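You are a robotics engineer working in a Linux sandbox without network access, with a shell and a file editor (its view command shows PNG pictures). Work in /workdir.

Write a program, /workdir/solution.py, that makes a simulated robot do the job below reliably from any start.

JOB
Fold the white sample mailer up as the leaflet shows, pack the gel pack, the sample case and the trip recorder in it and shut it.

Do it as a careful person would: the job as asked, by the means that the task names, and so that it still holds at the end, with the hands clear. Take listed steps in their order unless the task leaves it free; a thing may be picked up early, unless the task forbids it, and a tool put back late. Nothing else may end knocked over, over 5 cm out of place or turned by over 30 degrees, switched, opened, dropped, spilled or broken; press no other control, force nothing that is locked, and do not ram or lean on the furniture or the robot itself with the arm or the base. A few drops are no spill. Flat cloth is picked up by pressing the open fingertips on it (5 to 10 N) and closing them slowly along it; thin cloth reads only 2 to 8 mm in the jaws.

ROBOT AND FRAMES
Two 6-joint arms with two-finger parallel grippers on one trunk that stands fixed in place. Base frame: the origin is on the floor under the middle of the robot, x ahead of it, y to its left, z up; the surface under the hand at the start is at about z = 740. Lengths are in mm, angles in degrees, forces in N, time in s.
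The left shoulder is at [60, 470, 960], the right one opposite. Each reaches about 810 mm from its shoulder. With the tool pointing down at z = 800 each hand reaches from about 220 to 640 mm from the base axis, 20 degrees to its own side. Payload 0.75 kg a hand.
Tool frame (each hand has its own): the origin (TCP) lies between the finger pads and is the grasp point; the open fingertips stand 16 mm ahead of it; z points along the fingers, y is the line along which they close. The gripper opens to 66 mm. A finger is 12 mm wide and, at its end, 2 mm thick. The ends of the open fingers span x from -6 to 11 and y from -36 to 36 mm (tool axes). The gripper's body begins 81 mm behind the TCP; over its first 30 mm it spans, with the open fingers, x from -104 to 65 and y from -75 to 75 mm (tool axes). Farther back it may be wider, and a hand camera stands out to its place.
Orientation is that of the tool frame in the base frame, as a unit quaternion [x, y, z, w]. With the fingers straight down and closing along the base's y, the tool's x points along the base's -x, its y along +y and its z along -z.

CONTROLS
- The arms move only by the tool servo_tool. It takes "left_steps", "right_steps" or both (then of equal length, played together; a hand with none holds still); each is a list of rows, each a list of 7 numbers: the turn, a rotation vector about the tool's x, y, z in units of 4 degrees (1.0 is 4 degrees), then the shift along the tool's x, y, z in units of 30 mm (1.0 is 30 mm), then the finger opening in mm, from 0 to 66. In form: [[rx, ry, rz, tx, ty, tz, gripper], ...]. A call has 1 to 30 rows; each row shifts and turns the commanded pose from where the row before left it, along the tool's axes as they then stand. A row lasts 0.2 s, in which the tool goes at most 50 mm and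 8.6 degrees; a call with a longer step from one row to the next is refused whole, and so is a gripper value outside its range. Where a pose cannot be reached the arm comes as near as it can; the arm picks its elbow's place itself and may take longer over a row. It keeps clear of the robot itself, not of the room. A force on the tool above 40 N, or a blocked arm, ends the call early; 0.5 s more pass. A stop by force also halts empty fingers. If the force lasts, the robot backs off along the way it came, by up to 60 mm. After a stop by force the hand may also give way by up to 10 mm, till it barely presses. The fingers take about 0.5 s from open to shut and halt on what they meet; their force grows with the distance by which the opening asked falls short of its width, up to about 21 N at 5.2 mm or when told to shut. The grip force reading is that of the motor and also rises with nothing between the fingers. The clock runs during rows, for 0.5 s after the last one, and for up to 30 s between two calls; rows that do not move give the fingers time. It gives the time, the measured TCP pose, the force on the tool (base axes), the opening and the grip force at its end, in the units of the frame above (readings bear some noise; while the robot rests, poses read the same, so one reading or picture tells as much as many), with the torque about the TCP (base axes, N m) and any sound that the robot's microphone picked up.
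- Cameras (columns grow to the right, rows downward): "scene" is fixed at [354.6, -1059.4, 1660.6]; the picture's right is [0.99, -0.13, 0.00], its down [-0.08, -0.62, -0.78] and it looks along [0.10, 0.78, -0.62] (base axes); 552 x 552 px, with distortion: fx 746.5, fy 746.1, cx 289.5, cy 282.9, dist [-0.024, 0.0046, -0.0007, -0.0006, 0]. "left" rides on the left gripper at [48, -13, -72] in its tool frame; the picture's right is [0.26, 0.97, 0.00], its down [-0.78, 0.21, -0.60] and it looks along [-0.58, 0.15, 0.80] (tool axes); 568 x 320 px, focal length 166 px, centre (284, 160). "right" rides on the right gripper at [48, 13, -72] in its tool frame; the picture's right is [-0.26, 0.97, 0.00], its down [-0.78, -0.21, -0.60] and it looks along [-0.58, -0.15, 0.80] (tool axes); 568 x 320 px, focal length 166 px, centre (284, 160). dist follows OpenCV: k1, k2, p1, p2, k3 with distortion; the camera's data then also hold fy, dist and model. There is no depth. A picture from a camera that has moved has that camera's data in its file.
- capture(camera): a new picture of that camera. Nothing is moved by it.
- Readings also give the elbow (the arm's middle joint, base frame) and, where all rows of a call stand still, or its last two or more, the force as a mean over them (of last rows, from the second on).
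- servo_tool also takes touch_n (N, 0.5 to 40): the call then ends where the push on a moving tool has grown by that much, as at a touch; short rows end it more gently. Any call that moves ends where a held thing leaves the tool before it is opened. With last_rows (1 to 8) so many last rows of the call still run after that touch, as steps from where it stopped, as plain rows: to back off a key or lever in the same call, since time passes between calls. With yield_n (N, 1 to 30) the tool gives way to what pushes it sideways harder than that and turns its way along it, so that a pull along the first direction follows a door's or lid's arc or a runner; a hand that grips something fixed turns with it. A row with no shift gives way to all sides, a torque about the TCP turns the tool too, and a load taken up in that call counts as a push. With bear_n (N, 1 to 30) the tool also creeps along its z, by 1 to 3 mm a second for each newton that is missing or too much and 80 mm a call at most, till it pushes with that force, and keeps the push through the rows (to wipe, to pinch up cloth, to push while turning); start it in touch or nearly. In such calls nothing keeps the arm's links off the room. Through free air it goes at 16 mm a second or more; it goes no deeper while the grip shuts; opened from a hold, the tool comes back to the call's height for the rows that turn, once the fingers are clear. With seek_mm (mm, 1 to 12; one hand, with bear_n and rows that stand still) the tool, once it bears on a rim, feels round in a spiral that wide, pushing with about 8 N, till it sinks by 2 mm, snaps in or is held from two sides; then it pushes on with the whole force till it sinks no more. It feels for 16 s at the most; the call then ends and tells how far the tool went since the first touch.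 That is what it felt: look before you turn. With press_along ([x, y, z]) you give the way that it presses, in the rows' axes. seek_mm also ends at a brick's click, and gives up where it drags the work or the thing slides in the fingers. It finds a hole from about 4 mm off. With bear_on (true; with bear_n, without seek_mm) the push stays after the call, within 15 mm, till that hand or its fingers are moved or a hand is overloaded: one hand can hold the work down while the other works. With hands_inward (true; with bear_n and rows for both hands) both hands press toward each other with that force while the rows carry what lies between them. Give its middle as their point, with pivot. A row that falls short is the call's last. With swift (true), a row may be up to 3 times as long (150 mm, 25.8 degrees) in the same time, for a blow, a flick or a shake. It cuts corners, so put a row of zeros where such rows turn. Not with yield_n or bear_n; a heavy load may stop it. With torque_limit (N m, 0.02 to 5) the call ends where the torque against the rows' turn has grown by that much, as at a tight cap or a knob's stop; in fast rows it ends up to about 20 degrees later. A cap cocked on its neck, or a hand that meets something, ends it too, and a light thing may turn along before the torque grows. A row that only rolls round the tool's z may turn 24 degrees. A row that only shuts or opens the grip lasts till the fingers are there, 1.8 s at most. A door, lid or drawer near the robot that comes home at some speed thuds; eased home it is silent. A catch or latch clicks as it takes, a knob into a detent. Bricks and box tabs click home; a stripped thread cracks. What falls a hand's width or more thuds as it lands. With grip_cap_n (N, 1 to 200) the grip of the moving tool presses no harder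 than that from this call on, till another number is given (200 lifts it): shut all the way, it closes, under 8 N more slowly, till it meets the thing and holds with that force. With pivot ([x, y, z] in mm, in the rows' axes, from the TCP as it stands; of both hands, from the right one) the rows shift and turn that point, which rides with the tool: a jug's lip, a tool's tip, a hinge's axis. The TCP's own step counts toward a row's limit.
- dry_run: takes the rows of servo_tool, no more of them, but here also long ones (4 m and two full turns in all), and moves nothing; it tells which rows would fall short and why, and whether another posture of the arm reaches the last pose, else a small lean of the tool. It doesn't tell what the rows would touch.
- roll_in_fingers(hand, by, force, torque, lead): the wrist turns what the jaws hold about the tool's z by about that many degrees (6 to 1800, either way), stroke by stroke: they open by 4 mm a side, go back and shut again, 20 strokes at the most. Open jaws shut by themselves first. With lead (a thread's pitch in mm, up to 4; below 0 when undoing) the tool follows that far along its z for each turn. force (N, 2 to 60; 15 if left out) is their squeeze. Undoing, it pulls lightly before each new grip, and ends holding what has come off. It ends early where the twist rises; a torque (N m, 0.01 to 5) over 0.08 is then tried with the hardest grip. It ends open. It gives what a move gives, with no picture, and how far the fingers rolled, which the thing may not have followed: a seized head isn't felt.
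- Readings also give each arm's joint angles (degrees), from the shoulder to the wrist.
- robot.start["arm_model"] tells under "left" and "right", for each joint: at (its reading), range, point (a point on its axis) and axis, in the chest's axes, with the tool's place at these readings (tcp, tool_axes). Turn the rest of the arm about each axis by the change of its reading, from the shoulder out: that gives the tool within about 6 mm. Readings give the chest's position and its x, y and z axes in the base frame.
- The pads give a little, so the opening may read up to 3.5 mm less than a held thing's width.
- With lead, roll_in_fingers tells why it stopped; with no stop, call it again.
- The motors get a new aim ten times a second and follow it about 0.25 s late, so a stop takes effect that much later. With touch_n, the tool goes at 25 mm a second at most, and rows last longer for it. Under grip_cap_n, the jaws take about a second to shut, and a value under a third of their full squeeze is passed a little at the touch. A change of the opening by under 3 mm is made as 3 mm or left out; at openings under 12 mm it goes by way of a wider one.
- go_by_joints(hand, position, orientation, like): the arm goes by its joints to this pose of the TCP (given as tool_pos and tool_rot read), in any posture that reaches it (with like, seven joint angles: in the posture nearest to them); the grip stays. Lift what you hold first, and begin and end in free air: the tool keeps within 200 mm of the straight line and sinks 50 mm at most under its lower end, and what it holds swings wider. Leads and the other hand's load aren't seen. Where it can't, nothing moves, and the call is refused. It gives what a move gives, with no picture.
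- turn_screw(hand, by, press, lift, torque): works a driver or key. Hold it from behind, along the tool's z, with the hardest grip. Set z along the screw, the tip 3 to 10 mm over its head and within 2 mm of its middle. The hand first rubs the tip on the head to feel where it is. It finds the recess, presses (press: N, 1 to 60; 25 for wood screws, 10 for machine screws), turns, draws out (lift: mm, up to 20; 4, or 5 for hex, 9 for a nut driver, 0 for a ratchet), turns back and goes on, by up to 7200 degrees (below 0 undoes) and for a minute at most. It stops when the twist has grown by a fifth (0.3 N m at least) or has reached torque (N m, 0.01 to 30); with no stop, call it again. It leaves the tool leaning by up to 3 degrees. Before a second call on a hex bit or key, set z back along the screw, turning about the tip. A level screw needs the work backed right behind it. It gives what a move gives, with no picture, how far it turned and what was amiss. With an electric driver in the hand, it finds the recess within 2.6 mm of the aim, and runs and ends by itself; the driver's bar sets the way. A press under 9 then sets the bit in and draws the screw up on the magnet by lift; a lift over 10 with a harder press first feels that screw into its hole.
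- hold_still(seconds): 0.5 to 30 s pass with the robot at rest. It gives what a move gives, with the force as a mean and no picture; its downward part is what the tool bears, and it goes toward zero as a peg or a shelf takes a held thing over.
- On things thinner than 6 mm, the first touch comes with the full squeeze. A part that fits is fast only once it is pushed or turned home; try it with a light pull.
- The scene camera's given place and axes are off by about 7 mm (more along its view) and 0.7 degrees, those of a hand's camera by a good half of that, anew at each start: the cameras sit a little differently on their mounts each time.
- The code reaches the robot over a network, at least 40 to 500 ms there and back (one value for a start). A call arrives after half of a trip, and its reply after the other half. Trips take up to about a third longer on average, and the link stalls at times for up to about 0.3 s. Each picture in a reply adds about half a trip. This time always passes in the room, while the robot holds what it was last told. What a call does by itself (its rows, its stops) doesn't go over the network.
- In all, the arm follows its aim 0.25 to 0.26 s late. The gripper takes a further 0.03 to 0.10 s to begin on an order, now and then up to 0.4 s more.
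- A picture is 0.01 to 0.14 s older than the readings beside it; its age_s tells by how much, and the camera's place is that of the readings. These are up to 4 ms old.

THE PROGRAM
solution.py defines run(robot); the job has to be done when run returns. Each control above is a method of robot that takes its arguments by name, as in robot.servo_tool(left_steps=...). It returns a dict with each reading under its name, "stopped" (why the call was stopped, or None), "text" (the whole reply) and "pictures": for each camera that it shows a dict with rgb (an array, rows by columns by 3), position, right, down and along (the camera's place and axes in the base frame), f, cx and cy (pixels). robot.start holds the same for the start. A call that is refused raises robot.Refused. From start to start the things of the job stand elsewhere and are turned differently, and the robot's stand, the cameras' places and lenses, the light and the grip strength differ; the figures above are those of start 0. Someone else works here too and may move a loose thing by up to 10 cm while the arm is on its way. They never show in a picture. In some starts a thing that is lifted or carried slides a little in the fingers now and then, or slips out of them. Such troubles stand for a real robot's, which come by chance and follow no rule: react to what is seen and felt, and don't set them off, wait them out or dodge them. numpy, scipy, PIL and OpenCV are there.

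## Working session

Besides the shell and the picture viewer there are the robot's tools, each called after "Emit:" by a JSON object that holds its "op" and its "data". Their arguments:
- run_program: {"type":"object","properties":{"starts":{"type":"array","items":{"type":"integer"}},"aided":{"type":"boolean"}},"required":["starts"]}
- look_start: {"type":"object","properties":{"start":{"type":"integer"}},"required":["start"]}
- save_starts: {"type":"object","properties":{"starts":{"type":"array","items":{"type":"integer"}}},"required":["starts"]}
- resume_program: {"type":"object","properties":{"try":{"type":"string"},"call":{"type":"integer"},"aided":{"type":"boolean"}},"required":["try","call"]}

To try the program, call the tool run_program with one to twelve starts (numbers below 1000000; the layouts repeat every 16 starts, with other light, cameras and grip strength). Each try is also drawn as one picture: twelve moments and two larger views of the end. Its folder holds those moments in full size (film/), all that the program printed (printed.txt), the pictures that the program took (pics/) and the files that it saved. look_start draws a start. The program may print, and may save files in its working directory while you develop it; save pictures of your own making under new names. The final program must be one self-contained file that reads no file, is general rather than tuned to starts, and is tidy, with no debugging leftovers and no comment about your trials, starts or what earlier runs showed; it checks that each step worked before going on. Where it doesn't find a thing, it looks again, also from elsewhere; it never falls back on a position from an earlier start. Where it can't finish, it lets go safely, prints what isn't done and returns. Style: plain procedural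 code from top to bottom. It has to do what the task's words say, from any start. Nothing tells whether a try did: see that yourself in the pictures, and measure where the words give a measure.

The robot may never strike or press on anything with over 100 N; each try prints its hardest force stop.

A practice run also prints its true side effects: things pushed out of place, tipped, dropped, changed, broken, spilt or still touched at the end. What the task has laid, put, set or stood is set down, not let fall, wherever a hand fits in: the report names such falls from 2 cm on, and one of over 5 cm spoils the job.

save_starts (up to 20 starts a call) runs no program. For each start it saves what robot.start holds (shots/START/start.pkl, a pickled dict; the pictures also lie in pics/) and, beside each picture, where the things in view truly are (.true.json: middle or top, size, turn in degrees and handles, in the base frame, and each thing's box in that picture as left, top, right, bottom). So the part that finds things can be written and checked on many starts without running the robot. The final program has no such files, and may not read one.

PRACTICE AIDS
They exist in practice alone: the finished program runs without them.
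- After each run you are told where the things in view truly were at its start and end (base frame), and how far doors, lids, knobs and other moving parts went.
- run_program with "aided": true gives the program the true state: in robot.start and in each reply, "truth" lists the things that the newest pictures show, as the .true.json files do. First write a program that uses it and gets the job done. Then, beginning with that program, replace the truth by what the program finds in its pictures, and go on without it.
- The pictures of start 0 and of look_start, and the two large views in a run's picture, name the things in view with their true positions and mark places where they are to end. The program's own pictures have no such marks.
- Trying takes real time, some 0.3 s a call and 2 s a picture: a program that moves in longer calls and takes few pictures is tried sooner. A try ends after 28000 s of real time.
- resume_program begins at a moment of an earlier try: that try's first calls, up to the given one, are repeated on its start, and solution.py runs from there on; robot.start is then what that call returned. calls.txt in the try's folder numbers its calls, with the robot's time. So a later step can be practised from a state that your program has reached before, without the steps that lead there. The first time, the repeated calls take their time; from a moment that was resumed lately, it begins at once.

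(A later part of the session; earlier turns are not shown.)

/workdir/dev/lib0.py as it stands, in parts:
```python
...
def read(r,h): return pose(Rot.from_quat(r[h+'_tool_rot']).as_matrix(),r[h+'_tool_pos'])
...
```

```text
truly, at the end (base frame, mm): white sample mailer middle [417.0, -53.0, 741.0], turned -2.0 degrees; gel pack middle [367.0, -42.0, 754.0], turned 178.0 degrees; white sample mailer inside top [417.0, -51.0, 743.0], turned -2.0 degrees; sample case middle [475.0, -45.0, 755.0], turned -180.0 degrees; trip recorder middle [418.0, -40.0, 752.0], turned 177.0 degrees; white sample mailer wall top middle [415.0, -106.0, 785.0], turned to 88.2 degrees (shut 90.0, open 0.0); white sample mailer front wall middle [415.0, -109.0, 763.0], turned to 89.3 degrees (shut 90.0, open 0.0); white sample mailer inner wall middle [415.0, -102.0, 764.0], turned to 90.8 degrees (shut 90.0, open 0.0); white sample mailer left side middle [326.0, -49.0, 763.0], turned to 89.8 degrees (shut 90.0, open 0.0); white sample mailer left lid wing middle [332.0, -44.0, 766.0], turned to 95.5 degrees (shut 90.0, open 0.0); white sample mailer lid middle [418.0, -46.0, 781.0], turned to 96.0 degrees (shut 90.0, open 0.0); white sample mailer left back ear middle [352.0, 3.0, 763.0], turned to 89.3 degrees (shut 90.0, open 0.0); white sample mailer right side middle [509.0, -56.0, 763.0], turned to 89.8 degrees (shut 90.0, open 0.0); white sample mailer right lid wing middle [503.0, -50.0, 766.0], turned to 96.2 degrees (shut 90.0, open 0.0); white sample mailer back wall middle [419.0, 5.0, 763.0], turned to 87.3 degrees (shut 90.0, open 0.0); white sample mailer right back ear middle [486.0, -2.0, 763.0], turned to 89.3 degrees (shut 90.0, open 0.0)
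truly, parts that move: white sample mailer right side turns from 90 (shut) to 0 (open) degrees: 0 at the start, -0.1 to 147.1 on the way, 89.8 at the end; white sample mailer right front ear turns from 90 (shut) to 0 (open) degrees: -0 at the start, -30.1 to 145.7 on the way, 89.5 at the end; white sample mailer right back ear turns from 90 (shut) to 0 (open) degrees: 0 at the start, -30.1 to 146.1 on the way, 89.3 at the end; white sample mailer right lid wing turns from 90 (shut) to 0 (open) degrees: 0 at the start, 0 to 164.8 on the way, 96.2 at the end; white sample mailer lid flap turns from 90 (shut) to 0 (open) degrees: 0 at the start, 0 to 108.2 on the way, 83.5 at the end; white sample mailer front wall turns from 90 (shut) to 0 (open) degrees: -0 at the start, -0.1 to 91.6 on the way, 89.3 at the end; white sample mailer back wall turns from 90 (shut) to 0 (open) degrees: -0 at the start, -1.8 to 90.7 on the way, 87.3 at the end; white sample mailer wall top turns from 90 (shut) to 0 (open) degrees: -0 at the start, -0.2 to 97.9 on the way, 88.2 at the end
351 STOP stopped in row 5 (right hand): the held thing left the tool; the commanded pose is now the squeeze_inner_wall<roll_front<attempt
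358 HEARD 'click, click' squeeze_inner_wall<roll_front<attempt
The mailer is folded, packed and shut.
cal:19 clear:82 laid:116 sides:162 ears:222 wings:276 flap:315 front:336 down:350 rolled:371 open:396 gel:417 sample:444 trip:466 shut:577

start 10: the program ran to its end; ended at 1210 s after 481 calls; force stops 0; side effects: none; picture: runs/066_start10/film.png
truly, at the start (base frame, mm): white sample mailer middle [291.0, 32.0, 741.0], turned -57.0 degrees; gel pack middle [429.0, 337.0, 751.0], turned -124.0 degrees; white sample mailer inside top [292.0, 33.0, 743.0], turned -57.0 degrees; sample case middle [580.0, -257.0, 752.0], turned -26.0 degrees; white sample mailer right side middle [352.0, -64.0, 741.0], turned to 0.0 degrees (shut 90.0, open 0.0); white sample mailer right front ear middle [284.0, -107.0, 741.0], turned to -0.0 degrees (shut 90.0, open 0.0); white sample mailer left back ear middle [295.0, 169.0, 741.0], turned to 0.0 degrees (shut 90.0, open 0.0); white sample mailer right back ear middle [417.0, -22.0, 741.0], turned to 0.0 degrees (shut 90.0, open 0.0); white sample mailer left lid wing middle [365.0, 201.0, 741.0], turned to 0.0 degrees (shut 90.0, open 0.0); white sample mailer back wall middle [357.0, 74.0, 741.0], turned to -0.0 degrees (shut 90.0, open 0.0); white sample mailer left side middle [230.0, 127.0, 741.0], turned to 0.0 degrees (shut 90.0, open 0.0); white sample mailer lid middle [418.0, 113.0, 741.0], turned to -0.0 degrees (shut 90.0, open 0.0); white sample mailer lid flap middle [476.0, 150.0, 741.0], turned to 0.0 degrees (shut 90.0, open 0.0); white sample mailer right lid wing middle [475.0, 28.0, 741.0], turned to 0.0 degrees (shut 90.0, open 0.0); white sample mailer front wall middle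 [225.0, -10.0, 741.0], turned to -0.0 degrees (shut 90.0, open 0.0); white sample mailer wall top middle [204.0, -24.0, 741.0], turned to -0.0 degrees (shut 90.0, open 0.0)
truly, at the end (base frame, mm): white sample mailer middle [425.0, -52.0, 741.0], turned -1.0 degrees; gel pack middle [374.0, -42.0, 754.0], turned 178.0 degrees; white sample mailer inside top [425.0, -50.0, 743.0], turned -1.0 degrees; sample case middle [484.0, -53.0, 755.0], turned 178.0 degrees; trip recorder middle [425.0, -45.0, 752.0], turned 178.0 degrees; white sample mailer wall top middle [424.0, -106.0, 784.0], turned to 90.9 degrees (shut 90.0, open 0.0); white sample mailer front wall middle [424.0, -109.0, 763.0], turned to 89.3 degrees (shut 90.0, open 0.0); white sample mailer inner wall middle [424.0, -102.0, 763.0], turned to 88.1 degrees (shut 90.0, open 0.0); white sample mailer lid flap middle [424.0, -97.0, 761.0], turned to 83.5 degrees (shut 90.0, open 0.0); white sample mailer left side middle [334.0, -50.0, 763.0], turned to 89.8 degrees (shut 90.0, open 0.0); white sample mailer left lid wing middle [340.0, -45.0, 766.0], turned to 95.0 degrees (shut 90.0, open 0.0); white sample mailer lid middle [425.0, -45.0, 781.0], turned to 96.0 degrees (shut 90.0, open 0.0); white sample mailer left back ear middle [359.0, 3.0, 763.0], turned to 89.4 degrees (shut 90.0, open 0.0); white sample mailer right lid wing middle [511.0, -48.0, 766.0], turned to 94.6 degrees (shut 90.0, open 0.0); white sample mailer right side middle [517.0, -54.0, 763.0], turned to 89.8 degrees (shut 90.0, open 0.0); white sample mailer back wall middle [426.0, 5.0, 763.0], turned to 87.5 degrees (shut 90.0, open 0.0)
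truly, parts that move: white sample mailer right side turns from 90 (shut) to 0 (open) degrees: 0 at the start, 0 to 145.9 on the way, 89.8 at the end; white sample mailer right front ear turns from 90 (shut) to 0 (open) degrees: -0 at the start, -27.5 to 147.5 on the way, 89.5 at the end; white sample mailer left back ear turns from 90 (shut) to 0 (open) degrees: 0 at the start, -28.2 to 145.9 on the way, 89.4 at the end; white sample mailer right back ear turns from 90 (shut) to 0 (open) degrees: 0 at the start, -27.5 to 146 on the way, 89.4 at the end; white sample mailer left lid wing turns from 90 (shut) to 0 (open) degrees: 0 at the start, 0 to 163.5 on the way, 95 at the end; white sample mailer back wall turns from 90 (shut) to 0 (open) degrees: -0 at the start, -1.5 to 90.6 on the way, 87.5 at the end; white sample mailer left side turns from 90 (shut) to 0 (open) degrees: 0 at the start, 0 to 146.7 on the way, 89.8 at the end; white sample mailer lid turns from 90 (shut) to 0 (open) degrees: -0 at the start, -0.3 to 96 on the way, 96 at the end
350 HEARD 'click, click' squeeze_inner_wall<roll_front<attempt
The mailer is folded, packed and shut.
cal:20 clear:71 laid:97 sides:148 ears:208 wings:269 flap:308 front:329 down:343 rolled:363 open:388 gel:409 sample:430 trip:450 shut:481

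start 11: the program ran to its end; ended at 1378 s after 497 calls; force stops 0; side effects: none; picture: runs/066_start11/film.png
truly, at the start (base frame, mm): white sample mailer middle [428.0, 15.0, 741.0], turned -10.0 degrees; gel pack middle [493.0, 303.0, 751.0], turned 84.0 degrees; white sample mailer inside top [429.0, 17.0, 743.0], turned -10.0 degrees; sample case middle [618.0, -248.0, 752.0], turned -77.0 degrees; trip recorder middle [455.0, -215.0, 749.0], turned -50.0 degrees; white sample mailer left back ear middle [330.0, 110.0, 741.0], turned to 0.0 degrees (shut 90.0, open 0.0); white sample mailer inner wall middle [407.0, -111.0, 741.0], turned to 0.0 degrees (shut 90.0, open 0.0); white sample mailer left lid wing middle [353.0, 184.0, 741.0], turned to 0.0 degrees (shut 90.0, open 0.0); white sample mailer left side middle [317.0, 34.0, 741.0], turned to 0.0 degrees (shut 90.0, open 0.0); white sample mailer wall top middle [411.0, -87.0, 741.0], turned to -0.0 degrees (shut 90.0, open 0.0); white sample mailer back wall middle [441.0, 92.0, 741.0], turned to -0.0 degrees (shut 90.0, open 0.0); white sample mailer lid middle [453.0, 164.0, 741.0], turned to -0.0 degrees (shut 90.0, open 0.0); white sample mailer front wall middle [415.0, -62.0, 741.0], turned to -0.0 degrees (shut 90.0, open 0.0); white sample mailer right front ear middle [526.0, -83.0, 741.0], turned to -0.0 degrees (shut 90.0, open 0.0); white sample mailer lid flap middle [465.0, 232.0, 741.0], turned to 0.0 degrees (shut 90.0, open 0.0); white sample mailer left front ear middle [304.0, -45.0, 741.0], turned to -0.0 degrees (shut 90.0, open 0.0)
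truly, at the end (base frame, mm): white sample mailer middle [431.0, -51.0, 741.0], turned 0.0 degrees; gel pack middle [382.0, -43.0, 754.0], turned 0.0 degrees; white sample mailer inside top [431.0, -50.0, 743.0], turned 0.0 degrees; sample case middle [485.0, -46.0, 755.0], turned 179.0 degrees; trip recorder middle [433.0, -43.0, 752.0], turned -179.0 degrees; white sample mailer wall top middle [431.0, -105.0, 785.0], turned to 87.5 degrees (shut 90.0, open 0.0); white sample mailer front wall middle [431.0, -108.0, 763.0], turned to 89.3 degrees (shut 90.0, open 0.0); white sample mailer inner wall middle [431.0, -101.0, 764.0], turned to 92.2 degrees (shut 90.0, open 0.0); white sample mailer left side middle [340.0, -51.0, 763.0], turned to 89.7 degrees (shut 90.0, open 0.0); white sample mailer lid middle [431.0, -45.0, 781.0], turned to 95.1 degrees (shut 90.0, open 0.0); white sample mailer left back ear middle [364.0, 2.0, 763.0], turned to 89.4 degrees (shut 90.0, open 0.0); white sample mailer right lid wing middle [517.0, -47.0, 766.0], turned to 94.4 degrees (shut 90.0, open 0.0); white sample mailer right side middle [523.0, -52.0, 763.0], turned to 89.7 degrees (shut 90.0, open 0.0); white sample mailer back wall middle [432.0, 6.0, 763.0], turned to 88.4 degrees (shut 90.0, open 0.0); white sample mailer right back ear middle [499.0, 2.0, 763.0], turned to 89.4 degrees (shut 90.0, open 0.0)
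truly, parts that move: white sample mailer left back ear turns from 90 (shut) to 0 (open) degrees: 0 at the start, -42.9 to 146.1 on the way, 89.4 at the end; white sample mailer inner wall turns from 90 (shut) to 0 (open) degrees: 0 at the start, 0 to 110.9 on the way, 92.2 at the end; white sample mailer left lid wing turns from 90 (shut) to 0 (open) degrees: 0 at the start, 0 to 164.8 on the way, 96.2 at the end; white sample mailer left side turns from 90 (shut) to 0 (open) degrees: 0 at the start, 0 to 150.1 on the way, 89.7 at the end; white sample mailer wall top turns from 90 (shut) to 0 (open) degrees: -0 at the start, -0.1 to 98.1 on the way, 87.5 at the end; white sample mailer back wall turns from 90 (shut) to 0 (open) degrees: -0 at the start, -1.3 to 90.7 on the way, 88.4 at the end; white sample mailer lid turns from 90 (shut) to 0 (open) degrees: -0 at the start, -1.1 to 95.1 on the way, 95.1 at the end; white sample mailer front wall turns from 90 (shut) to 0 (open) degrees: -0 at the start, -0.1 to 91.5 on the way, 89.3 at the end
366 HEARD 'click, click' squeeze_inner_wall<roll_front<attempt
The mailer is folded, packed and shut.
cal:19 clear:78 laid:104 sides:165 ears:226 wings:286 flap:324 front:345 down:359 rolled:379 open:404 gel:425 sample:446 trip:466 shut:497

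start 12: the program ran to its end; ended at 1625 s after 630 calls; force stops 0; side effects: none; picture: runs/066_start12/film.png
truly, at the start (base frame, mm): white sample mailer middle [429.0, 19.0, 741.0], turned 108.0 degrees; gel pack middle [340.0, 306.0, 751.0], turned 76.0 degrees; white sample mailer inside top [427.0, 19.0, 743.0], turned 108.0 degrees; sample case middle [416.0, -293.0, 752.0], turned -110.0 degrees; trip recorder middle [593.0, -223.0, 749.0], turned 85.0 degrees; white sample mailer right back ear middle [320.0, 102.0, 741.0], turned to 0.0 degrees (shut 90.0, open 0.0); white sample mailer right side middle [393.0, 127.0, 741.0], turned to 0.0 degrees (shut 90.0, open 0.0); white sample mailer right lid wing middle [251.0, 69.0, 741.0], turned to 0.0 degrees (shut 90.0, open 0.0); white sample mailer back wall middle [354.0, -5.0, 741.0], turned to -0.0 degrees (shut 90.0, open 0.0); white sample mailer right front ear middle [470.0, 151.0, 741.0], turned to -0.0 degrees (shut 90.0, open 0.0); white sample mailer lid middle [285.0, -28.0, 741.0], turned to -0.0 degrees (shut 90.0, open 0.0); white sample mailer left lid wing middle [314.0, -126.0, 741.0], turned to 0.0 degrees (shut 90.0, open 0.0); white sample mailer left back ear middle [390.0, -112.0, 741.0], turned to 0.0 degrees (shut 90.0, open 0.0); white sample mailer front wall middle [503.0, 43.0, 741.0], turned to -0.0 degrees (shut 90.0, open 0.0); white sample mailer lid flap middle [220.0, -49.0, 741.0], turned to 0.0 degrees (shut 90.0, open 0.0); white sample mailer wall top middle [527.0, 51.0, 741.0], turned to -0.0 degrees (shut 90.0, open 0.0)
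truly, at the end (base frame, mm): white sample mailer middle [422.0, -53.0, 741.0], turned -3.0 degrees; gel pack middle [371.0, -42.0, 754.0], turned -3.0 degrees; white sample mailer inside top [422.0, -51.0, 743.0], turned -3.0 degrees; sample case middle [481.0, -50.0, 755.0], turned -7.0 degrees; trip recorder middle [425.0, -43.0, 752.0], turned -4.0 degrees; white sample mailer wall top middle [420.0, -106.0, 785.0], turned to 84.7 degrees (shut 90.0, open 0.0); white sample mailer front wall middle [419.0, -109.0, 763.0], turned to 89.3 degrees (shut 90.0, open 0.0); white sample mailer inner wall middle [420.0, -102.0, 764.0], turned to 94.3 degrees (shut 90.0, open 0.0); white sample mailer left side middle [330.0, -49.0, 763.0], turned to 89.8 degrees (shut 90.0, open 0.0); white sample mailer lid middle [422.0, -46.0, 781.0], turned to 96.1 degrees (shut 90.0, open 0.0); white sample mailer left back ear middle [357.0, 4.0, 763.0], turned to 89.3 degrees (shut 90.0, open 0.0); white sample mailer right side middle [513.0, -57.0, 763.0], turned to 89.8 degrees (shut 90.0, open 0.0); white sample mailer right lid wing middle [508.0, -51.0, 766.0], turned to 93.6 degrees (shut 90.0, open 0.0); white sample mailer back wall middle [424.0, 5.0, 763.0], turned to 87.3 degrees (shut 90.0, open 0.0); white sample mailer right back ear middle [491.0, -2.0, 763.0], turned to 89.3 degrees (shut 90.0, open 0.0)
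truly, parts that move: white sample mailer right back ear turns from 90 (shut) to 0 (open) degrees: 0 at the start, -25.1 to 145.9 on the way, 89.3 at the end; white sample mailer right side turns from 90 (shut) to 0 (open) degrees: 0 at the start, 0 to 145 on the way, 89.8 at the end; white sample mailer right lid wing turns from 90 (shut) to 0 (open) degrees: 0 at the start, 0 to 162.2 on the way, 93.6 at the end; white sample mailer back wall turns from 90 (shut) to 0 (open) degrees: -0 at the start, -1.6 to 90.7 on the way, 87.3 at the end; white sample mailer right front ear turns from 90 (shut) to 0 (open) degrees: -0 at the start, -25.1 to 146.4 on the way, 89.5 at the end; white sample mailer lid turns from 90 (shut) to 0 (open) degrees: -0 at the start, -0.1 to 96.1 on the way, 96.1 at the end; white sample mailer left lid wing turns from 90 (shut) to 0 (open) degrees: 0 at the start, -0.1 to 161.2 on the way, 93.3 at the end; white sample mailer left back ear turns from 90 (shut) to 0 (open) degrees: 0 at the start, -34.4 to 146.3 on the way, 89.3 at the end
379 HEARD 'click, click' squeeze_inner_wall<roll_front<attempt
The mailer is folded, packed and shut.
cal:19 clear:72 laid:114 sides:165 ears:225 wings:299 flap:337 front:358 down:372 rolled:392 open:417 gel:439 sample:460 trip:480 shut:630

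start 13: the program ran to its end; ended at 1927 s after 768 calls; force stops 0; side effects: none; picture: runs/066_start13/film.png
truly, at the start (base frame, mm): white sample mailer middle [453.0, 56.0, 741.0], turned -169.0 degrees; gel pack middle [295.0, 309.0, 751.0], turned -47.0 degrees; white sample mailer inside top [453.0, 54.0, 743.0], turned -169.0 degrees; sample case middle [570.0, -323.0, 752.0], turned -99.0 degrees; trip recorder middle [516.0, -217.0, 749.0], turned 116.0 degrees; white sample mailer right front ear middle [326.0, 112.0, 741.0], turned to -0.0 degrees (shut 90.0, open 0.0); white sample mailer right side middle [342.0, 33.0, 741.0], turned to 0.0 degrees (shut 90.0, open 0.0); white sample mailer front wall middle [437.0, 132.0, 741.0], turned to -0.0 degrees (shut 90.0, open 0.0); white sample mailer wall top middle [432.0, 157.0, 741.0], turned to -0.0 degrees (shut 90.0, open 0.0); white sample mailer inner wall middle [428.0, 181.0, 741.0], turned to 0.0 degrees (shut 90.0, open 0.0); white sample mailer right back ear middle [357.0, -43.0, 741.0], turned to 0.0 degrees (shut 90.0, open 0.0); white sample mailer back wall middle [468.0, -21.0, 741.0], turned to -0.0 degrees (shut 90.0, open 0.0); white sample mailer right lid wing middle [382.0, -115.0, 741.0], turned to 0.0 degrees (shut 90.0, open 0.0); white sample mailer left front ear middle [548.0, 156.0, 741.0], turned to -0.0 degrees (shut 90.0, open 0.0); white sample mailer lid flap middle [496.0, -160.0, 741.0], turned to 0.0 degrees (shut 90.0, open 0.0); white sample mailer left side middle [564.0, 78.0, 741.0], turned to 0.0 degrees (shut 90.0, open 0.0)
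truly, at the end (base frame, mm): white sample mailer middle [439.0, -53.0, 741.0], turned 1.0 degrees; gel pack middle [388.0, -45.0, 754.0], turned -179.0 degrees; white sample mailer inside top [439.0, -51.0, 743.0], turned 1.0 degrees; sample case middle [497.0, -54.0, 755.0], turned 175.0 degrees; trip recorder middle [440.0, -42.0, 752.0], turned 1.0 degrees; white sample mailer wall top middle [440.0, -106.0, 785.0], turned to 87.4 degrees (shut 90.0, open 0.0); white sample mailer front wall middle [440.0, -110.0, 763.0], turned to 89.3 degrees (shut 90.0, open 0.0); white sample mailer inner wall middle [440.0, -102.0, 764.0], turned to 91.6 degrees (shut 90.0, open 0.0); white sample mailer left side middle [348.0, -55.0, 763.0], turned to 89.8 degrees (shut 90.0, open 0.0); white sample mailer left lid wing middle [353.0, -49.0, 766.0], turned to 94.4 degrees (shut 90.0, open 0.0); white sample mailer lid middle [439.0, -46.0, 782.0], turned to 95.9 degrees (shut 90.0, open 0.0); white sample mailer left back ear middle [371.0, -1.0, 763.0], turned to 89.3 degrees (shut 90.0, open 0.0); white sample mailer back wall middle [438.0, 5.0, 763.0], turned to 87.3 degrees (shut 90.0, open 0.0); white sample mailer right lid wing middle [525.0, -45.0, 766.0], turned to 92.3 degrees (shut 90.0, open 0.0); white sample mailer right side middle [531.0, -51.0, 763.0], turned to 89.8 degrees (shut 90.0, open 0.0); white sample mailer right back ear middle [505.0, 2.0, 763.0], turned to 89.3 degrees (shut 90.0, open 0.0)
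truly, parts that move: white sample mailer right front ear turns from 90 (shut) to 0 (open) degrees: -0 at the start, -27.9 to 146.5 on the way, 89.5 at the end; white sample mailer right side turns from 90 (shut) to 0 (open) degrees: 0 at the start, -0.1 to 146.5 on the way, 89.8 at the end; white sample mailer front wall turns from 90 (shut) to 0 (open) degrees: -0 at the start, -0.1 to 91.9 on the way, 89.3 at the end; white sample mailer wall top turns from 90 (shut) to 0 (open) degrees: -0 at the start, -0.1 to 98 on the way, 87.4 at the end; white sample mailer inner wall turns from 90 (shut) to 0 (open) degrees: 0 at the start, 0 to 109.8 on the way, 91.6 at the end; white sample mailer right back ear turns from 90 (shut) to 0 (open) degrees: 0 at the start, -27.9 to 146.4 on the way, 89.3 at the end; white sample mailer back wall turns from 90 (shut) to 0 (open) degrees: -0 at the start, -0.7 to 90.7 on the way, 87.3 at the end; white sample mailer right lid wing turns from 90 (shut) to 0 (open) degrees: 0 at the start, 0 to 159.9 on the way, 92.3 at the end
372 HEARD 'click, click' squeeze_inner_wall<roll_front<attempt
Trouble: the lid does not stay shut.
The mailer is folded, packed and shut.
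cal:19 clear:73 laid:99 sides:158 ears:218 wings:292 flap:330 front:351 down:365 rolled:385 open:410 gel:431 sample:452 trip:472 shut:768

start 14: the program ran to its end; ended at 1379 s after 504 calls; force stops 0; side effects: none; picture: runs/066_start14/film.png
truly, at the start (base frame, mm): white sample mailer middle [475.0, -53.0, 741.0], turned 122.0 degrees; gel pack middle [673.0, 328.0, 751.0], turned 135.0 degrees; white sample mailer inside top [473.0, -54.0, 743.0], turned 122.0 degrees; sample case middle [417.0, -357.0, 752.0], turned -85.0 degrees; trip recorder middle [660.0, -179.0, 749.0], turned -41.0 degrees; white sample mailer left lid wing middle [400.0, -222.0, 741.0], turned to 0.0 degrees (shut 90.0, open 0.0); white sample mailer lid middle [347.0, -134.0, 741.0], turned to -0.0 degrees (shut 90.0, open 0.0); white sample mailer lid flap middle [289.0, -171.0, 741.0], turned to 0.0 degrees (shut 90.0, open 0.0); white sample mailer left back ear middle [469.0, -190.0, 741.0], turned to 0.0 degrees (shut 90.0, open 0.0); white sample mailer back wall middle [408.0, -95.0, 741.0], turned to -0.0 degrees (shut 90.0, open 0.0); white sample mailer right lid wing middle [290.0, -49.0, 741.0], turned to 0.0 degrees (shut 90.0, open 0.0); white sample mailer left side middle [535.0, -149.0, 741.0], turned to 0.0 degrees (shut 90.0, open 0.0); white sample mailer right back ear middle [349.0, 1.0, 741.0], turned to 0.0 degrees (shut 90.0, open 0.0); white sample mailer right side middle [414.0, 42.0, 741.0], turned to 0.0 degrees (shut 90.0, open 0.0); white sample mailer left front ear middle [603.0, -106.0, 741.0], turned to -0.0 degrees (shut 90.0, open 0.0); white sample mailer front wall middle [541.0, -11.0, 741.0], turned to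 -0.0 degrees (shut 90.0, open 0.0)
truly, at the end (base frame, mm): white sample mailer middle [429.0, -50.0, 741.0], turned 0.0 degrees; gel pack middle [379.0, -44.0, 754.0], turned 0.0 degrees; white sample mailer inside top [429.0, -49.0, 743.0], turned 0.0 degrees; sample case middle [489.0, -46.0, 755.0], turned 180.0 degrees; trip recorder middle [430.0, -41.0, 752.0], turned 179.0 degrees; white sample mailer wall top middle [429.0, -104.0, 785.0], turned to 89.1 degrees (shut 90.0, open 0.0); white sample mailer front wall middle [429.0, -107.0, 763.0], turned to 89.3 degrees (shut 90.0, open 0.0); white sample mailer inner wall middle [429.0, -100.0, 763.0], turned to 90.0 degrees (shut 90.0, open 0.0); white sample mailer left side middle [337.0, -50.0, 763.0], turned to 89.8 degrees (shut 90.0, open 0.0); white sample mailer lid middle [429.0, -43.0, 781.0], turned to 96.0 degrees (shut 90.0, open 0.0); white sample mailer left back ear middle [362.0, 3.0, 763.0], turned to 89.3 degrees (shut 90.0, open 0.0); white sample mailer right lid wing middle [514.0, -45.0, 766.0], turned to 95.3 degrees (shut 90.0, open 0.0); white sample mailer right side middle [520.0, -50.0, 763.0], turned to 89.8 degrees (shut 90.0, open 0.0); white sample mailer back wall middle [429.0, 7.0, 763.0], turned to 87.3 degrees (shut 90.0, open 0.0); white sample mailer right back ear middle [496.0, 3.0, 763.0], turned to 89.3 degrees (shut 90.0, open 0.0)
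truly, parts that move: white sample mailer left lid wing turns from 90 (shut) to 0 (open) degrees: 0 at the start, 0 to 160.3 on the way, 93.2 at the end; white sample mailer lid turns from 90 (shut) to 0 (open) degrees: -0 at the start, -0.1 to 96 on the way, 96 at the end; white sample mailer lid flap turns from 90 (shut) to 0 (open) degrees: 0 at the start, 0 to 106.4 on the way, 83.5 at the end; white sample mailer left back ear turns from 90 (shut) to 0 (open) degrees: 0 at the start, -27.3 to 146.3 on the way, 89.3 at the end; white sample mailer back wall turns from 90 (shut) to 0 (open) degrees: -0 at the start, -1.6 to 90.7 on the way, 87.3 at the end; white sample mailer right lid wing turns from 90 (shut) to 0 (open) degrees: 0 at the start, 0 to 163.3 on the way, 95.3 at the end; white sample mailer left side turns from 90 (shut) to 0 (open) degrees: 0 at the start, 0 to 145.8 on the way, 89.8 at the end; white sample mailer right back ear turns from 90 (shut) to 0 (open) degrees: 0 at the start, -31.4 to 145 on the way, 89.3 at the end
372 HEARD 'click, click' squeeze_inner_wall<roll_front<attempt
The mailer is folded, packed and shut.
cal:19 clear:84 laid:126 sides:177 ears:237 wings:297 flap:330 front:351 down:365 rolled:385 open:410 gel:431 sample:452 trip:472 shut:504

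start 15: the program ran to its end; ended at 1301 s after 499 calls; force stops 0; side effects: none; picture: runs/066_start15/film.png
truly, at the start (base frame, mm): white sample mailer middle [441.0, -53.0, 741.0], turned 22.0 degrees; gel pack middle [472.0, 283.0, 751.0], turned -106.0 degrees; white sample mailer inside top [440.0, -51.0, 743.0], turned 22.0 degrees; sample case middle [694.0, -389.0, 752.0], turned -169.0 degrees; trip recorder middle [267.0, -271.0, 749.0], turned 52.0 degrees; white sample mailer lid flap middle [360.0, 152.0, 741.0], turned to 0.0 degrees (shut 90.0, open 0.0); white sample mailer lid middle [385.0, 88.0, 741.0], turned to -0.0 degrees (shut 90.0, open 0.0); white sample mailer left lid wing middle [289.0, 53.0, 741.0], turned to 0.0 degrees (shut 90.0, open 0.0); white sample mailer back wall middle [412.0, 20.0, 741.0], turned to -0.0 degrees (shut 90.0, open 0.0); white sample mailer left back ear middle [307.0, -22.0, 741.0], turned to 0.0 degrees (shut 90.0, open 0.0); white sample mailer right lid wing middle [480.0, 128.0, 741.0], turned to 0.0 degrees (shut 90.0, open 0.0); white sample mailer right back ear middle [517.0, 61.0, 741.0], turned to 0.0 degrees (shut 90.0, open 0.0); white sample mailer left side middle [336.0, -94.0, 741.0], turned to 0.0 degrees (shut 90.0, open 0.0); white sample mailer left front ear middle [365.0, -169.0, 741.0], turned to -0.0 degrees (shut 90.0, open 0.0); white sample mailer right side middle [546.0, -11.0, 741.0], turned to 0.0 degrees (shut 90.0, open 0.0); white sample mailer inner wall middle [488.0, -171.0, 741.0], turned to 0.0 degrees (shut 90.0, open 0.0)
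truly, at the end (base frame, mm): white sample mailer middle [416.0, -53.0, 741.0], turned -4.0 degrees; gel pack middle [368.0, -42.0, 754.0], turned 178.0 degrees; white sample mailer inside top [416.0, -52.0, 743.0], turned -4.0 degrees; sample case middle [471.0, -54.0, 755.0], turned -5.0 degrees; trip recorder middle [417.0, -43.0, 752.0], turned 176.0 degrees; white sample mailer wall top middle [412.0, -107.0, 785.0], turned to 88.9 degrees (shut 90.0, open 0.0); white sample mailer front wall middle [412.0, -110.0, 763.0], turned to 89.3 degrees (shut 90.0, open 0.0); white sample mailer inner wall middle [413.0, -103.0, 764.0], turned to 90.2 degrees (shut 90.0, open 0.0); white sample mailer left side middle [324.0, -47.0, 763.0], turned to 89.8 degrees (shut 90.0, open 0.0); white sample mailer lid middle [416.0, -46.0, 782.0], turned to 95.7 degrees (shut 90.0, open 0.0); white sample mailer right side middle [507.0, -59.0, 763.0], turned to 89.8 degrees (shut 90.0, open 0.0); white sample mailer right lid wing middle [502.0, -53.0, 766.0], turned to 94.4 degrees (shut 90.0, open 0.0); white sample mailer left back ear middle [352.0, 4.0, 763.0], turned to 89.3 degrees (shut 90.0, open 0.0); white sample mailer back wall middle [419.0, 4.0, 763.0], turned to 87.3 degrees (shut 90.0, open 0.0); white sample mailer right back ear middle [486.0, -4.0, 763.0], turned to 89.3 degrees (shut 90.0, open 0.0)
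truly, parts that move: white sample mailer lid flap turns from 90 (shut) to 0 (open) degrees: 0 at the start, 0 to 105.5 on the way, 83.7 at the end; white sample mailer lid turns from 90 (shut) to 0 (open) degrees: -0 at the start, -0.1 to 95.7 on the way, 95.7 at the end; white sample mailer left lid wing turns from 90 (shut) to 0 (open) degrees: 0 at the start, 0 to 164.8 on the way, 95.8 at the end; white sample mailer back wall turns from 90 (shut) to 0 (open) degrees: -0 at the start, -2.6 to 90.7 on the way, 87.3 at the end; white sample mailer left back ear turns from 90 (shut) to 0 (open) degrees: 0 at the start, -34.1 to 146.5 on the way, 89.3 at the end; white sample mailer right lid wing turns from 90 (shut) to 0 (open) degrees: 0 at the start, -0.1 to 161.7 on the way, 94.4 at the end; white sample mailer right back ear turns from 90 (shut) to 0 (open) degrees: 0 at the start, -28.7 to 146.5 on the way, 89.3 at the end; white sample mailer left side turns from 90 (shut) to 0 (open) degrees: 0 at the start, 0 to 147.9 on the way, 89.8 at the end
368 HEARD 'click, click' squeeze_inner_wall<roll_front<attempt
The mailer is folded, packed and shut.
cal:19 clear:77 laid:119 sides:165 ears:225 wings:286 flap:326 front:347 down:361 rolled:381 open:406 gel:427 sample:448 trip:468 shut:499

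start 19: the program ran to its end; ended at 1286 s after 502 calls; force stops 0; side effects: none; picture: runs/066_start19/film.png
truly, at the start (base frame, mm): white sample mailer middle [391.0, -35.0, 741.0], turned -17.0 degrees; gel pack middle [458.0, 293.0, 751.0], turned -65.0 degrees; white sample mailer inside top [391.0, -33.0, 743.0], turned -17.0 degrees; sample case middle [498.0, -301.0, 752.0], turned 46.0 degrees; trip recorder middle [362.0, -284.0, 749.0], turned -139.0 degrees; white sample mailer left back ear middle [305.0, 72.0, 741.0], turned to 0.0 degrees (shut 90.0, open 0.0); white sample mailer back wall middle [413.0, 40.0, 741.0], turned to -0.0 degrees (shut 90.0, open 0.0); white sample mailer left side middle [282.0, -2.0, 741.0], turned to 0.0 degrees (shut 90.0, open 0.0); white sample mailer left lid wing middle [337.0, 142.0, 741.0], turned to 0.0 degrees (shut 90.0, open 0.0); white sample mailer lid middle [434.0, 110.0, 741.0], turned to -0.0 degrees (shut 90.0, open 0.0); white sample mailer inner wall middle [354.0, -157.0, 741.0], turned to 0.0 degrees (shut 90.0, open 0.0); white sample mailer wall top middle [361.0, -134.0, 741.0], turned to -0.0 degrees (shut 90.0, open 0.0); white sample mailer front wall middle [368.0, -110.0, 741.0], turned to -0.0 degrees (shut 90.0, open 0.0); white sample mailer lid flap middle [454.0, 176.0, 741.0], turned to 0.0 degrees (shut 90.0, open 0.0); white sample mailer left front ear middle [259.0, -79.0, 741.0], turned to -0.0 degrees (shut 90.0, open 0.0); white sample mailer right front ear middle [476.0, -144.0, 741.0], turned to -0.0 degrees (shut 90.0, open 0.0)
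truly, at the end (base frame, mm): white sample mailer middle [419.0, -50.0, 741.0], turned -1.0 degrees; gel pack middle [368.0, -42.0, 754.0], turned 179.0 degrees; white sample mailer inside top [419.0, -48.0, 743.0], turned -1.0 degrees; sample case middle [475.0, -47.0, 755.0], turned -3.0 degrees; trip recorder middle [419.0, -42.0, 752.0], turned 0.0 degrees; white sample mailer wall top middle [418.0, -104.0, 785.0], turned to 88.7 degrees (shut 90.0, open 0.0); white sample mailer front wall middle [418.0, -107.0, 763.0], turned to 89.3 degrees (shut 90.0, open 0.0); white sample mailer inner wall middle [418.0, -100.0, 764.0], turned to 90.4 degrees (shut 90.0, open 0.0); white sample mailer left side middle [327.0, -49.0, 763.0], turned to 89.8 degrees (shut 90.0, open 0.0); white sample mailer lid middle [419.0, -43.0, 781.0], turned to 96.0 degrees (shut 90.0, open 0.0); white sample mailer left back ear middle [352.0, 4.0, 763.0], turned to 89.4 degrees (shut 90.0, open 0.0); white sample mailer right side middle [510.0, -51.0, 763.0], turned to 89.8 degrees (shut 90.0, open 0.0); white sample mailer right lid wing middle [504.0, -46.0, 766.0], turned to 95.0 degrees (shut 90.0, open 0.0); white sample mailer back wall middle [419.0, 7.0, 763.0], turned to 87.5 degrees (shut 90.0, open 0.0); white sample mailer right back ear middle [486.0, 3.0, 763.0], turned to 89.4 degrees (shut 90.0, open 0.0)
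truly, parts that move: white sample mailer left back ear turns from 90 (shut) to 0 (open) degrees: 0 at the start, -30.7 to 146.3 on the way, 89.4 at the end; white sample mailer back wall turns from 90 (shut) to 0 (open) degrees: -0 at the start, -1 to 90.7 on the way, 87.5 at the end; white sample mailer left side turns from 90 (shut) to 0 (open) degrees: 0 at the start, 0 to 147.2 on the way, 89.8 at the end; white sample mailer left lid wing turns from 90 (shut) to 0 (open) degrees: 0 at the start, 0 to 166.4 on the way, 96.9 at the end; white sample mailer lid turns from 90 (shut) to 0 (open) degrees: -0 at the start, -0.1 to 96 on the way, 96 at the end; white sample mailer inner wall turns from 90 (shut) to 0 (open) degrees: 0 at the start, 0 to 109.7 on the way, 90.4 at the end; white sample mailer wall top turns from 90 (shut) to 0 (open) degrees: -0 at the start, -0.1 to 98.1 on the way, 88.7 at the end; white sample mailer front wall turns from 90 (shut) to 0 (open) degrees: -0 at the start, -0.1 to 92.2 on the way, 89.3 at the end
371 HEARD 'click, click' squeeze_inner_wall<roll_front<attempt
The mailer is folded, packed and shut.
cal:19 clear:80 laid:106 sides:157 ears:217 wings:284 flap:329 front:350 down:364 rolled:384 open:409 gel:430 sample:451 trip:471 shut:502

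start 21: the program ran to its end; ended at 1382 s after 559 calls; force stops 0; side effects: none; picture: runs/066_start21/film.png
truly, at the start (base frame, mm): white sample mailer middle [461.0, -30.0, 741.0], turned -9.0 degrees; gel pack middle [395.0, 380.0, 751.0], turned -162.0 degrees; white sample mailer inside top [461.0, -28.0, 743.0], turned -9.0 degrees; sample case middle [540.0, -251.0, 752.0], turned 103.0 degrees; trip recorder middle [274.0, -225.0, 749.0], turned -16.0 degrees; white sample mailer inner wall middle [441.0, -156.0, 741.0], turned to 0.0 degrees (shut 90.0, open 0.0); white sample mailer left lid wing middle [383.0, 138.0, 741.0], turned to 0.0 degrees (shut 90.0, open 0.0); white sample mailer wall top middle [445.0, -132.0, 741.0], turned to -0.0 degrees (shut 90.0, open 0.0); white sample mailer front wall middle [449.0, -107.0, 741.0], turned to -0.0 degrees (shut 90.0, open 0.0); white sample mailer left front ear middle [337.0, -92.0, 741.0], turned to -0.0 degrees (shut 90.0, open 0.0); white sample mailer left back ear middle [361.0, 64.0, 741.0], turned to 0.0 degrees (shut 90.0, open 0.0); white sample mailer lid flap middle [495.0, 187.0, 741.0], turned to 0.0 degrees (shut 90.0, open 0.0); white sample mailer lid middle [484.0, 120.0, 741.0], turned to -0.0 degrees (shut 90.0, open 0.0); white sample mailer left side middle [349.0, -12.0, 741.0], turned to 0.0 degrees (shut 90.0, open 0.0); white sample mailer back wall middle [473.0, 47.0, 741.0], turned to -0.0 degrees (shut 90.0, open 0.0); white sample mailer right front ear middle [560.0, -127.0, 741.0], turned to -0.0 degrees (shut 90.0, open 0.0)
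truly, at the end (base frame, mm): white sample mailer middle [420.0, -48.0, 741.0], turned -3.0 degrees; gel pack middle [372.0, -40.0, 754.0], turned -2.0 degrees; white sample mailer inside top [420.0, -46.0, 743.0], turned -3.0 degrees; sample case middle [477.0, -49.0, 755.0], turned -8.0 degrees; trip recorder middle [422.0, -40.0, 752.0], turned 177.0 degrees; white sample mailer wall top middle [418.0, -101.0, 785.0], turned to 87.1 degrees (shut 90.0, open 0.0); white sample mailer left front ear middle [354.0, -98.0, 763.0], turned to 89.5 degrees (shut 90.0, open 0.0); white sample mailer front wall middle [418.0, -104.0, 763.0], turned to 89.3 degrees (shut 90.0, open 0.0); white sample mailer inner wall middle [418.0, -97.0, 764.0], turned to 92.0 degrees (shut 90.0, open 0.0); white sample mailer lid flap middle [418.0, -93.0, 763.0], turned to 84.1 degrees (shut 90.0, open 0.0); white sample mailer left side middle [329.0, -43.0, 763.0], turned to 89.8 degrees (shut 90.0, open 0.0); white sample mailer left lid wing middle [335.0, -38.0, 767.0], turned to 94.7 degrees (shut 90.0, open 0.0); white sample mailer lid middle [421.0, -41.0, 782.0], turned to 95.4 degrees (shut 90.0, open 0.0); white sample mailer left back ear middle [356.0, 9.0, 763.0], turned to 89.3 degrees (shut 90.0, open 0.0); white sample mailer back wall middle [423.0, 10.0, 763.0], turned to 87.3 degrees (shut 90.0, open 0.0); white sample mailer right lid wing middle [506.0, -46.0, 767.0], turned to 95.4 degrees (shut 90.0, open 0.0)
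truly, parts that move: white sample mailer inner wall turns from 90 (shut) to 0 (open) degrees: 0 at the start, 0 to 110.3 on the way, 92 at the end; white sample mailer left lid wing turns from 90 (shut) to 0 (open) degrees: 0 at the start, 0 to 163.3 on the way, 94.7 at the end; white sample mailer wall top turns from 90 (shut) to 0 (open) degrees: -0 at the start, -0.3 to 98.3 on the way, 87.1 at the end; white sample mailer front wall turns from 90 (shut) to 0 (open) degrees: -0 at the start, -0.1 to 92 on the way, 89.3 at the end; white sample mailer left front ear turns from 90 (shut) to 0 (open) degrees: -0 at the start, -34 to 146.2 on the way, 89.5 at the end; white sample mailer left back ear turns from 90 (shut) to 0 (open) degrees: 0 at the start, -34 to 146.2 on the way, 89.3 at the end; white sample mailer lid flap turns from 90 (shut) to 0 (open) degrees: 0 at the start, 0 to 108 on the way, 84.1 at the end; white sample mailer lid turns from 90 (shut) to 0 (open) degrees: -0 at the start, -1 to 95.4 on the way, 95.4 at the end
348 HEARD 'click, click' squeeze_inner_wall<roll_front<attempt
The mailer is folded, packed and shut.
cal:19 clear:76 laid:102 sides:147 ears:207 wings:261 flap:306 front:327 down:341 rolled:361 open:386 gel:407 sample:428 trip:448 shut:559

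start 22: the program ran to its end; ended at 1440 s after 572 calls; force stops 0; side effects: none; picture: runs/066_start22/film.png
truly, at the start (base frame, mm): white sample mailer middle [419.0, 45.0, 741.0], turned -156.0 degrees; gel pack middle [404.0, 300.0, 751.0], turned 131.0 degrees; white sample mailer inside top [419.0, 44.0, 743.0], turned -156.0 degrees; sample case middle [384.0, -262.0, 752.0], turned -138.0 degrees; trip recorder middle [487.0, -329.0, 749.0], turned -108.0 degrees; white sample mailer inner wall middle [368.0, 162.0, 741.0], turned to 0.0 degrees (shut 90.0, open 0.0); white sample mailer wall top middle [378.0, 140.0, 741.0], turned to -0.0 degrees (shut 90.0, open 0.0); white sample mailer front wall middle [388.0, 117.0, 741.0], turned to -0.0 degrees (shut 90.0, open 0.0); white sample mailer right front ear middle [283.0, 74.0, 741.0], turned to -0.0 degrees (shut 90.0, open 0.0); white sample mailer right side middle [315.0, 0.0, 741.0], turned to 0.0 degrees (shut 90.0, open 0.0); white sample mailer right lid wing middle [386.0, -137.0, 741.0], turned to 0.0 degrees (shut 90.0, open 0.0); white sample mailer right back ear middle [346.0, -71.0, 741.0], turned to 0.0 degrees (shut 90.0, open 0.0); white sample mailer left front ear middle [490.0, 164.0, 741.0], turned to -0.0 degrees (shut 90.0, open 0.0); white sample mailer left side middle [523.0, 90.0, 741.0], turned to 0.0 degrees (shut 90.0, open 0.0); white sample mailer back wall middle [450.0, -27.0, 741.0], turned to -0.0 degrees (shut 90.0, open 0.0); white sample mailer lid middle [479.0, -93.0, 741.0], turned to -0.0 degrees (shut 90.0, open 0.0)
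truly, at the end (base frame, mm): white sample mailer middle [426.0, -54.0, 741.0], turned -2.0 degrees; gel pack middle [375.0, -45.0, 754.0], turned -2.0 degrees; white sample mailer inside top [426.0, -52.0, 743.0], turned -2.0 degrees; sample case middle [485.0, -52.0, 755.0], turned -4.0 degrees; trip recorder middle [429.0, -48.0, 752.0], turned 177.0 degrees; white sample mailer wall top middle [424.0, -108.0, 785.0], turned to 85.1 degrees (shut 90.0, open 0.0); white sample mailer front wall middle [424.0, -111.0, 763.0], turned to 89.3 degrees (shut 90.0, open 0.0); white sample mailer inner wall middle [425.0, -104.0, 764.0], turned to 93.9 degrees (shut 90.0, open 0.0); white sample mailer left side middle [335.0, -51.0, 763.0], turned to 89.8 degrees (shut 90.0, open 0.0); white sample mailer lid middle [426.0, -47.0, 781.0], turned to 96.1 degrees (shut 90.0, open 0.0); white sample mailer left back ear middle [361.0, 2.0, 763.0], turned to 89.3 degrees (shut 90.0, open 0.0); white sample mailer right side middle [518.0, -57.0, 763.0], turned to 89.8 degrees (shut 90.0, open 0.0); white sample mailer right lid wing middle [513.0, -52.0, 766.0], turned to 92.4 degrees (shut 90.0, open 0.0); white sample mailer back wall middle [428.0, 3.0, 763.0], turned to 87.3 degrees (shut 90.0, open 0.0); white sample mailer right back ear middle [495.0, -3.0, 763.0], turned to 89.9 degrees (shut 90.0, open 0.0)
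truly, parts that move: white sample mailer inner wall turns from 90 (shut) to 0 (open) degrees: 0 at the start, 0 to 109.5 on the way, 93.9 at the end; white sample mailer wall top turns from 90 (shut) to 0 (open) degrees: -0 at the start, -0.1 to 98.1 on the way, 85.1 at the end; white sample mailer front wall turns from 90 (shut) to 0 (open) degrees: -0 at the start, -0.1 to 92.4 on the way, 89.3 at the end; white sample mailer right front ear turns from 90 (shut) to 0 (open) degrees: -0 at the start, -22.9 to 146.6 on the way, 89.5 at the end; white sample mailer right side turns from 90 (shut) to 0 (open) degrees: 0 at the start, -0.1 to 144.2 on the way, 89.8 at the end; white sample mailer right lid wing turns from 90 (shut) to 0 (open) degrees: 0 at the start, 0 to 160.3 on the way, 92.4 at the end; white sample mailer right back ear turns from 90 (shut) to 0 (open) degrees: 0 at the start, -22.9 to 146.4 on the way, 89.9 at the end; white sample mailer left front ear turns from 90 (shut) to 0 (open) degrees: -0 at the start, -26.8 to 146.8 on the way, 89.5 at the end
373 HEARD 'click, click' squeeze_inner_wall<roll_front<attempt
The mailer is folded, packed and shut.
cal:19 clear:80 laid:106 sides:166 ears:226 wings:293 flap:331 front:352 down:366 rolled:386 open:411 gel:432 sample:453 trip:473 shut:572
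```

```bash
cd /workdir && cp -r src dev/src_066 && cat > final.sh <<'E'
#!/bin/bash
# builds the clean program from src (drops the dev-only lines)
cd /workdir; cat src/a_core.py src/b_vision.py src/c_steps.py | grep -v '#D$' > solution.py
python3 -c "compile(open('solution.py').read(),'s','exec')" && ! grep -nE 'dbg|\bsh\(|mark\(|TRUE|truth' solution.py
E
chmod +x final.sh && ./final.sh && cp solution.py dev/final_066.py && wc -l solution.py; for k in 7 9 12 13 21 22; do echo == $k; awk '/MARK trip/{f=1} f' runs/066_start$k/dbg.txt | grep -E "horn|press[0-9]|captured|ready" | awk '{print}' | sed -E 's/ w [-0-9.]+ / w /; s/g[0-9.]+ \| [0-9]+ -?[0-9]+ -?[0-9]+//' | grep -vE "w -(76|68)" | head -9 | cut -c1-130; done
```

```text
1828 solution.py
== 7
510 ready r w -94.0 46.3 | at -2.0 -94.8 42.3 | F -1 0 -2  t0 lid=69.6
513 horn 13.8 r w -61.0 47.3 | at 0.9 -66.2 42.1 | F -8 -12 0  t0 lid=62.0 flap=86.0
514 horn 15.0 r w -52.0 45.8 | at 2.4 -57.0 42.3 | F -12 -19 4  t0 lid=59.1 flap=103.4 feL=90.5 feR=90.5 front=90.6
515 horn 14.7 r w -50.0 38.3 | at 0.7 -54.1 32.8 | F -10 -14 5  t0 lid=64.5 flap=105.1 inner=87.9
517 press7 l w 36.5 37.8 | at 4.2 37.0 42.3 | F -8 12 16  t0 lid=73.9 back=86.7 flap=101.0
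518 press10 l w 36.5 37.8 | at 4.0 36.5 42.3 | F -5 5 20  t0 flap=102.0
519 press13 l w 36.5 37.8 | at 4.1 36.3 42.2 | F 5 -4 22  t0 
520 press17 l w 36.5 37.8 | at 4.1 36.5 42.2 | F 1 0 26  t0 
521 press21 l w 36.5 37.8 | at 4.1 36.2 42.2 | F -5 6 30  t0 wR=96.7
== 9
477 ready r w -94.0 46.3 | at -0.2 -93.3 43.6 | F 2 1 -2  t0 lid=69.8
480 horn 14.0 r w -61.0 47.3 | at 1.3 -67.7 41.6 | F -7 -12 1  t0 flap=75.6 lid=65.2
481 horn 15.1 r w -52.0 45.8 | at 1.4 -55.5 43.0 | F -13 -19 4  t0 feR=90.4 flap=103.9 front=90.6 back=90.7 lid=59.5 feL=90.5
482 horn 14.0 r w -50.0 38.3 | at 0.0 -51.5 32.8 | F -1 -10 7  t0 front=89.6 lid=65.4 feL=89.6
484 press7 l w 36.5 37.8 | at 2.7 37.2 41.2 | F -9 13 17  t0 flap=105.4 back=90.7 lid=70.1
485 press10 l w 36.5 37.8 | at 3.4 36.7 40.7 | F 2 0 18  t0 
486 press13 l w 36.5 37.8 | at 3.4 36.6 40.5 | F 3 0 22  t0 wR=98.6
487 press17 l w 36.5 37.8 | at 3.4 36.6 40.4 | F 0 0 24  t0 wR=99.9
488 press21 l w 36.5 37.8 | at 3.2 36.7 40.0 | F -1 1 29  t0 wR=101.8
== 12
491 ready r w -94.0 46.3 | at -0.2 -93.7 44.5 | F 0 0 -1  t0 lid=69.7
494 horn 14.7 r w -61.0 47.3 | at 1.9 -67.9 43.0 | F -4 -8 0  t0 lid=64.1 flap=83.7
495 horn 14.4 r w -52.0 45.8 | at 2.0 -55.7 42.5 | F -9 -17 2  t0 lid=61.9 front=90.6 flap=104.7
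496 horn 15.0 r w -50.0 38.3 | at -1.0 -52.6 33.3 | F -6 -11 7  t0 lid=67.1 front=89.4
498 press7 l w 36.5 37.8 | at 2.6 34.9 42.9 | F -6 8 17  t0 back=86.9 flap=101.3
499 press10 l w 36.5 37.8 | at 2.5 34.3 42.8 | F 4 -3 19  t0 lid=73.1 flap=102.3
500 press13 l w 36.5 37.8 | at 2.0 35.2 42.8 | F -6 5 22  t0 lid=74.1 flap=101.2
501 press17 l w 36.5 37.8 | at 2.2 35.2 42.6 | F 0 0 26  t0 
502 press21 l w 36.5 37.8 | at 2.4 35.1 42.5 | F -2 3 31  t0 wR=96.9
== 13
483 ready r w -94.0 46.3 | at -0.7 -93.0 44.2 | F 0 0 -2  t0 lid=69.6
486 horn 14.0 r w -61.0 47.3 | at 1.5 -66.9 42.6 | F -10 -12 0  t0 flap=81.9 lid=63.6
487 horn 15.5 r w -52.0 45.8 | at 1.4 -56.8 43.0 | F -11 -19 3  t0 beR=90.7 flap=104.5 lid=60.0 beL=90.6
488 horn 15.1 r w -50.0 38.3 | at -1.4 -52.8 32.3 | F -10 -13 3  t0 lid=65.9
490 press7 l w 36.5 37.8 | at 2.0 36.1 41.4 | F -8 10 17  t0 back=87.4 flap=102.1 lid=73.1
491 press10 l w 36.5 37.8 | at 1.9 35.4 41.3 | F 0 2 19  t0 flap=103.2
492 press13 l w 36.5 37.8 | at 1.8 35.4 41.2 | F 0 2 21  t0 
493 press17 l w 36.5 37.8 | at 1.8 35.2 41.0 | F -2 3 25  t0 
494 press21 l w 36.5 37.8 | at 1.9 35.0 40.8 | F 2 0 29  t0 
== 21
459 ready r w -94.0 46.3 | at -1.8 -94.1 43.6 | F -1 0 -1  t0 lid=69.9
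462 horn 13.9 r w -61.0 47.3 | at -0.6 -65.2 41.9 | F -8 -12 0  t0 flap=84.6 lid=63.7
463 horn 14.8 r w -52.0 45.8 | at -0.8 -54.0 41.9 | F -10 -15 1  t0 beL=91.3 flap=104.1 lid=61.2 beR=91.3
464 horn 15.4 r w -50.0 38.3 | at -4.7 -50.7 32.0 | F -10 -14 7  t0 beL=90.0 flap=106.2 lid=66.1 beR=90.0
466 press7 l w 36.5 37.8 | at 0.9 35.6 42.9 | F -8 9 18  t0 flap=99.3 back=85.8
467 press10 l w 36.5 37.8 | at 0.9 35.3 42.7 | F -4 4 20  t0 lid=74.6
468 press13 l w 36.5 37.8 | at 0.9 35.3 42.6 | F -4 4 22  t0 
469 press17 l w 36.5 37.8 | at 1.0 35.3 42.4 | F 1 0 26  t0 
470 press21 l w 36.5 37.8 | at 1.0 35.4 42.4 | F -6 5 30  t0 
== 22
484 ready r w -94.0 46.3 | at 1.3 -95.2 44.7 | F 1 1 -2  t0 lid=69.6
487 horn 13.9 r w -61.0 47.3 | at 2.1 -66.4 43.1 | F -7 -11 2  t0 lid=63.2 flap=85.9
488 horn 15.4 r w -52.0 45.8 | at 3.6 -55.9 43.4 | F -12 -18 3  t0 front=90.6 lid=60.1 flap=104.7
489 horn 15.0 r w -50.0 38.3 | at -0.4 -52.1 33.0 | F -8 -13 5  t0 front=89.4 lid=66.2
491 press7 l w 36.5 37.8 | at 2.0 37.1 41.2 | F -7 10 16  t0 back=87.0 flap=101.5
492 press10 l w 36.5 37.8 | at 1.9 36.8 41.1 | F 2 0 18  t0 
493 press13 l w 36.5 37.8 | at 2.0 36.6 41.0 | F 3 -1 22  t0 
494 press17 l w 36.5 37.8 | at 1.8 36.7 40.8 | F 1 0 24  t0 wR=95.7
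495 press21 l w 36.5 37.8 | at 1.8 36.7 40.5 | F 0 1 29  t0 
```

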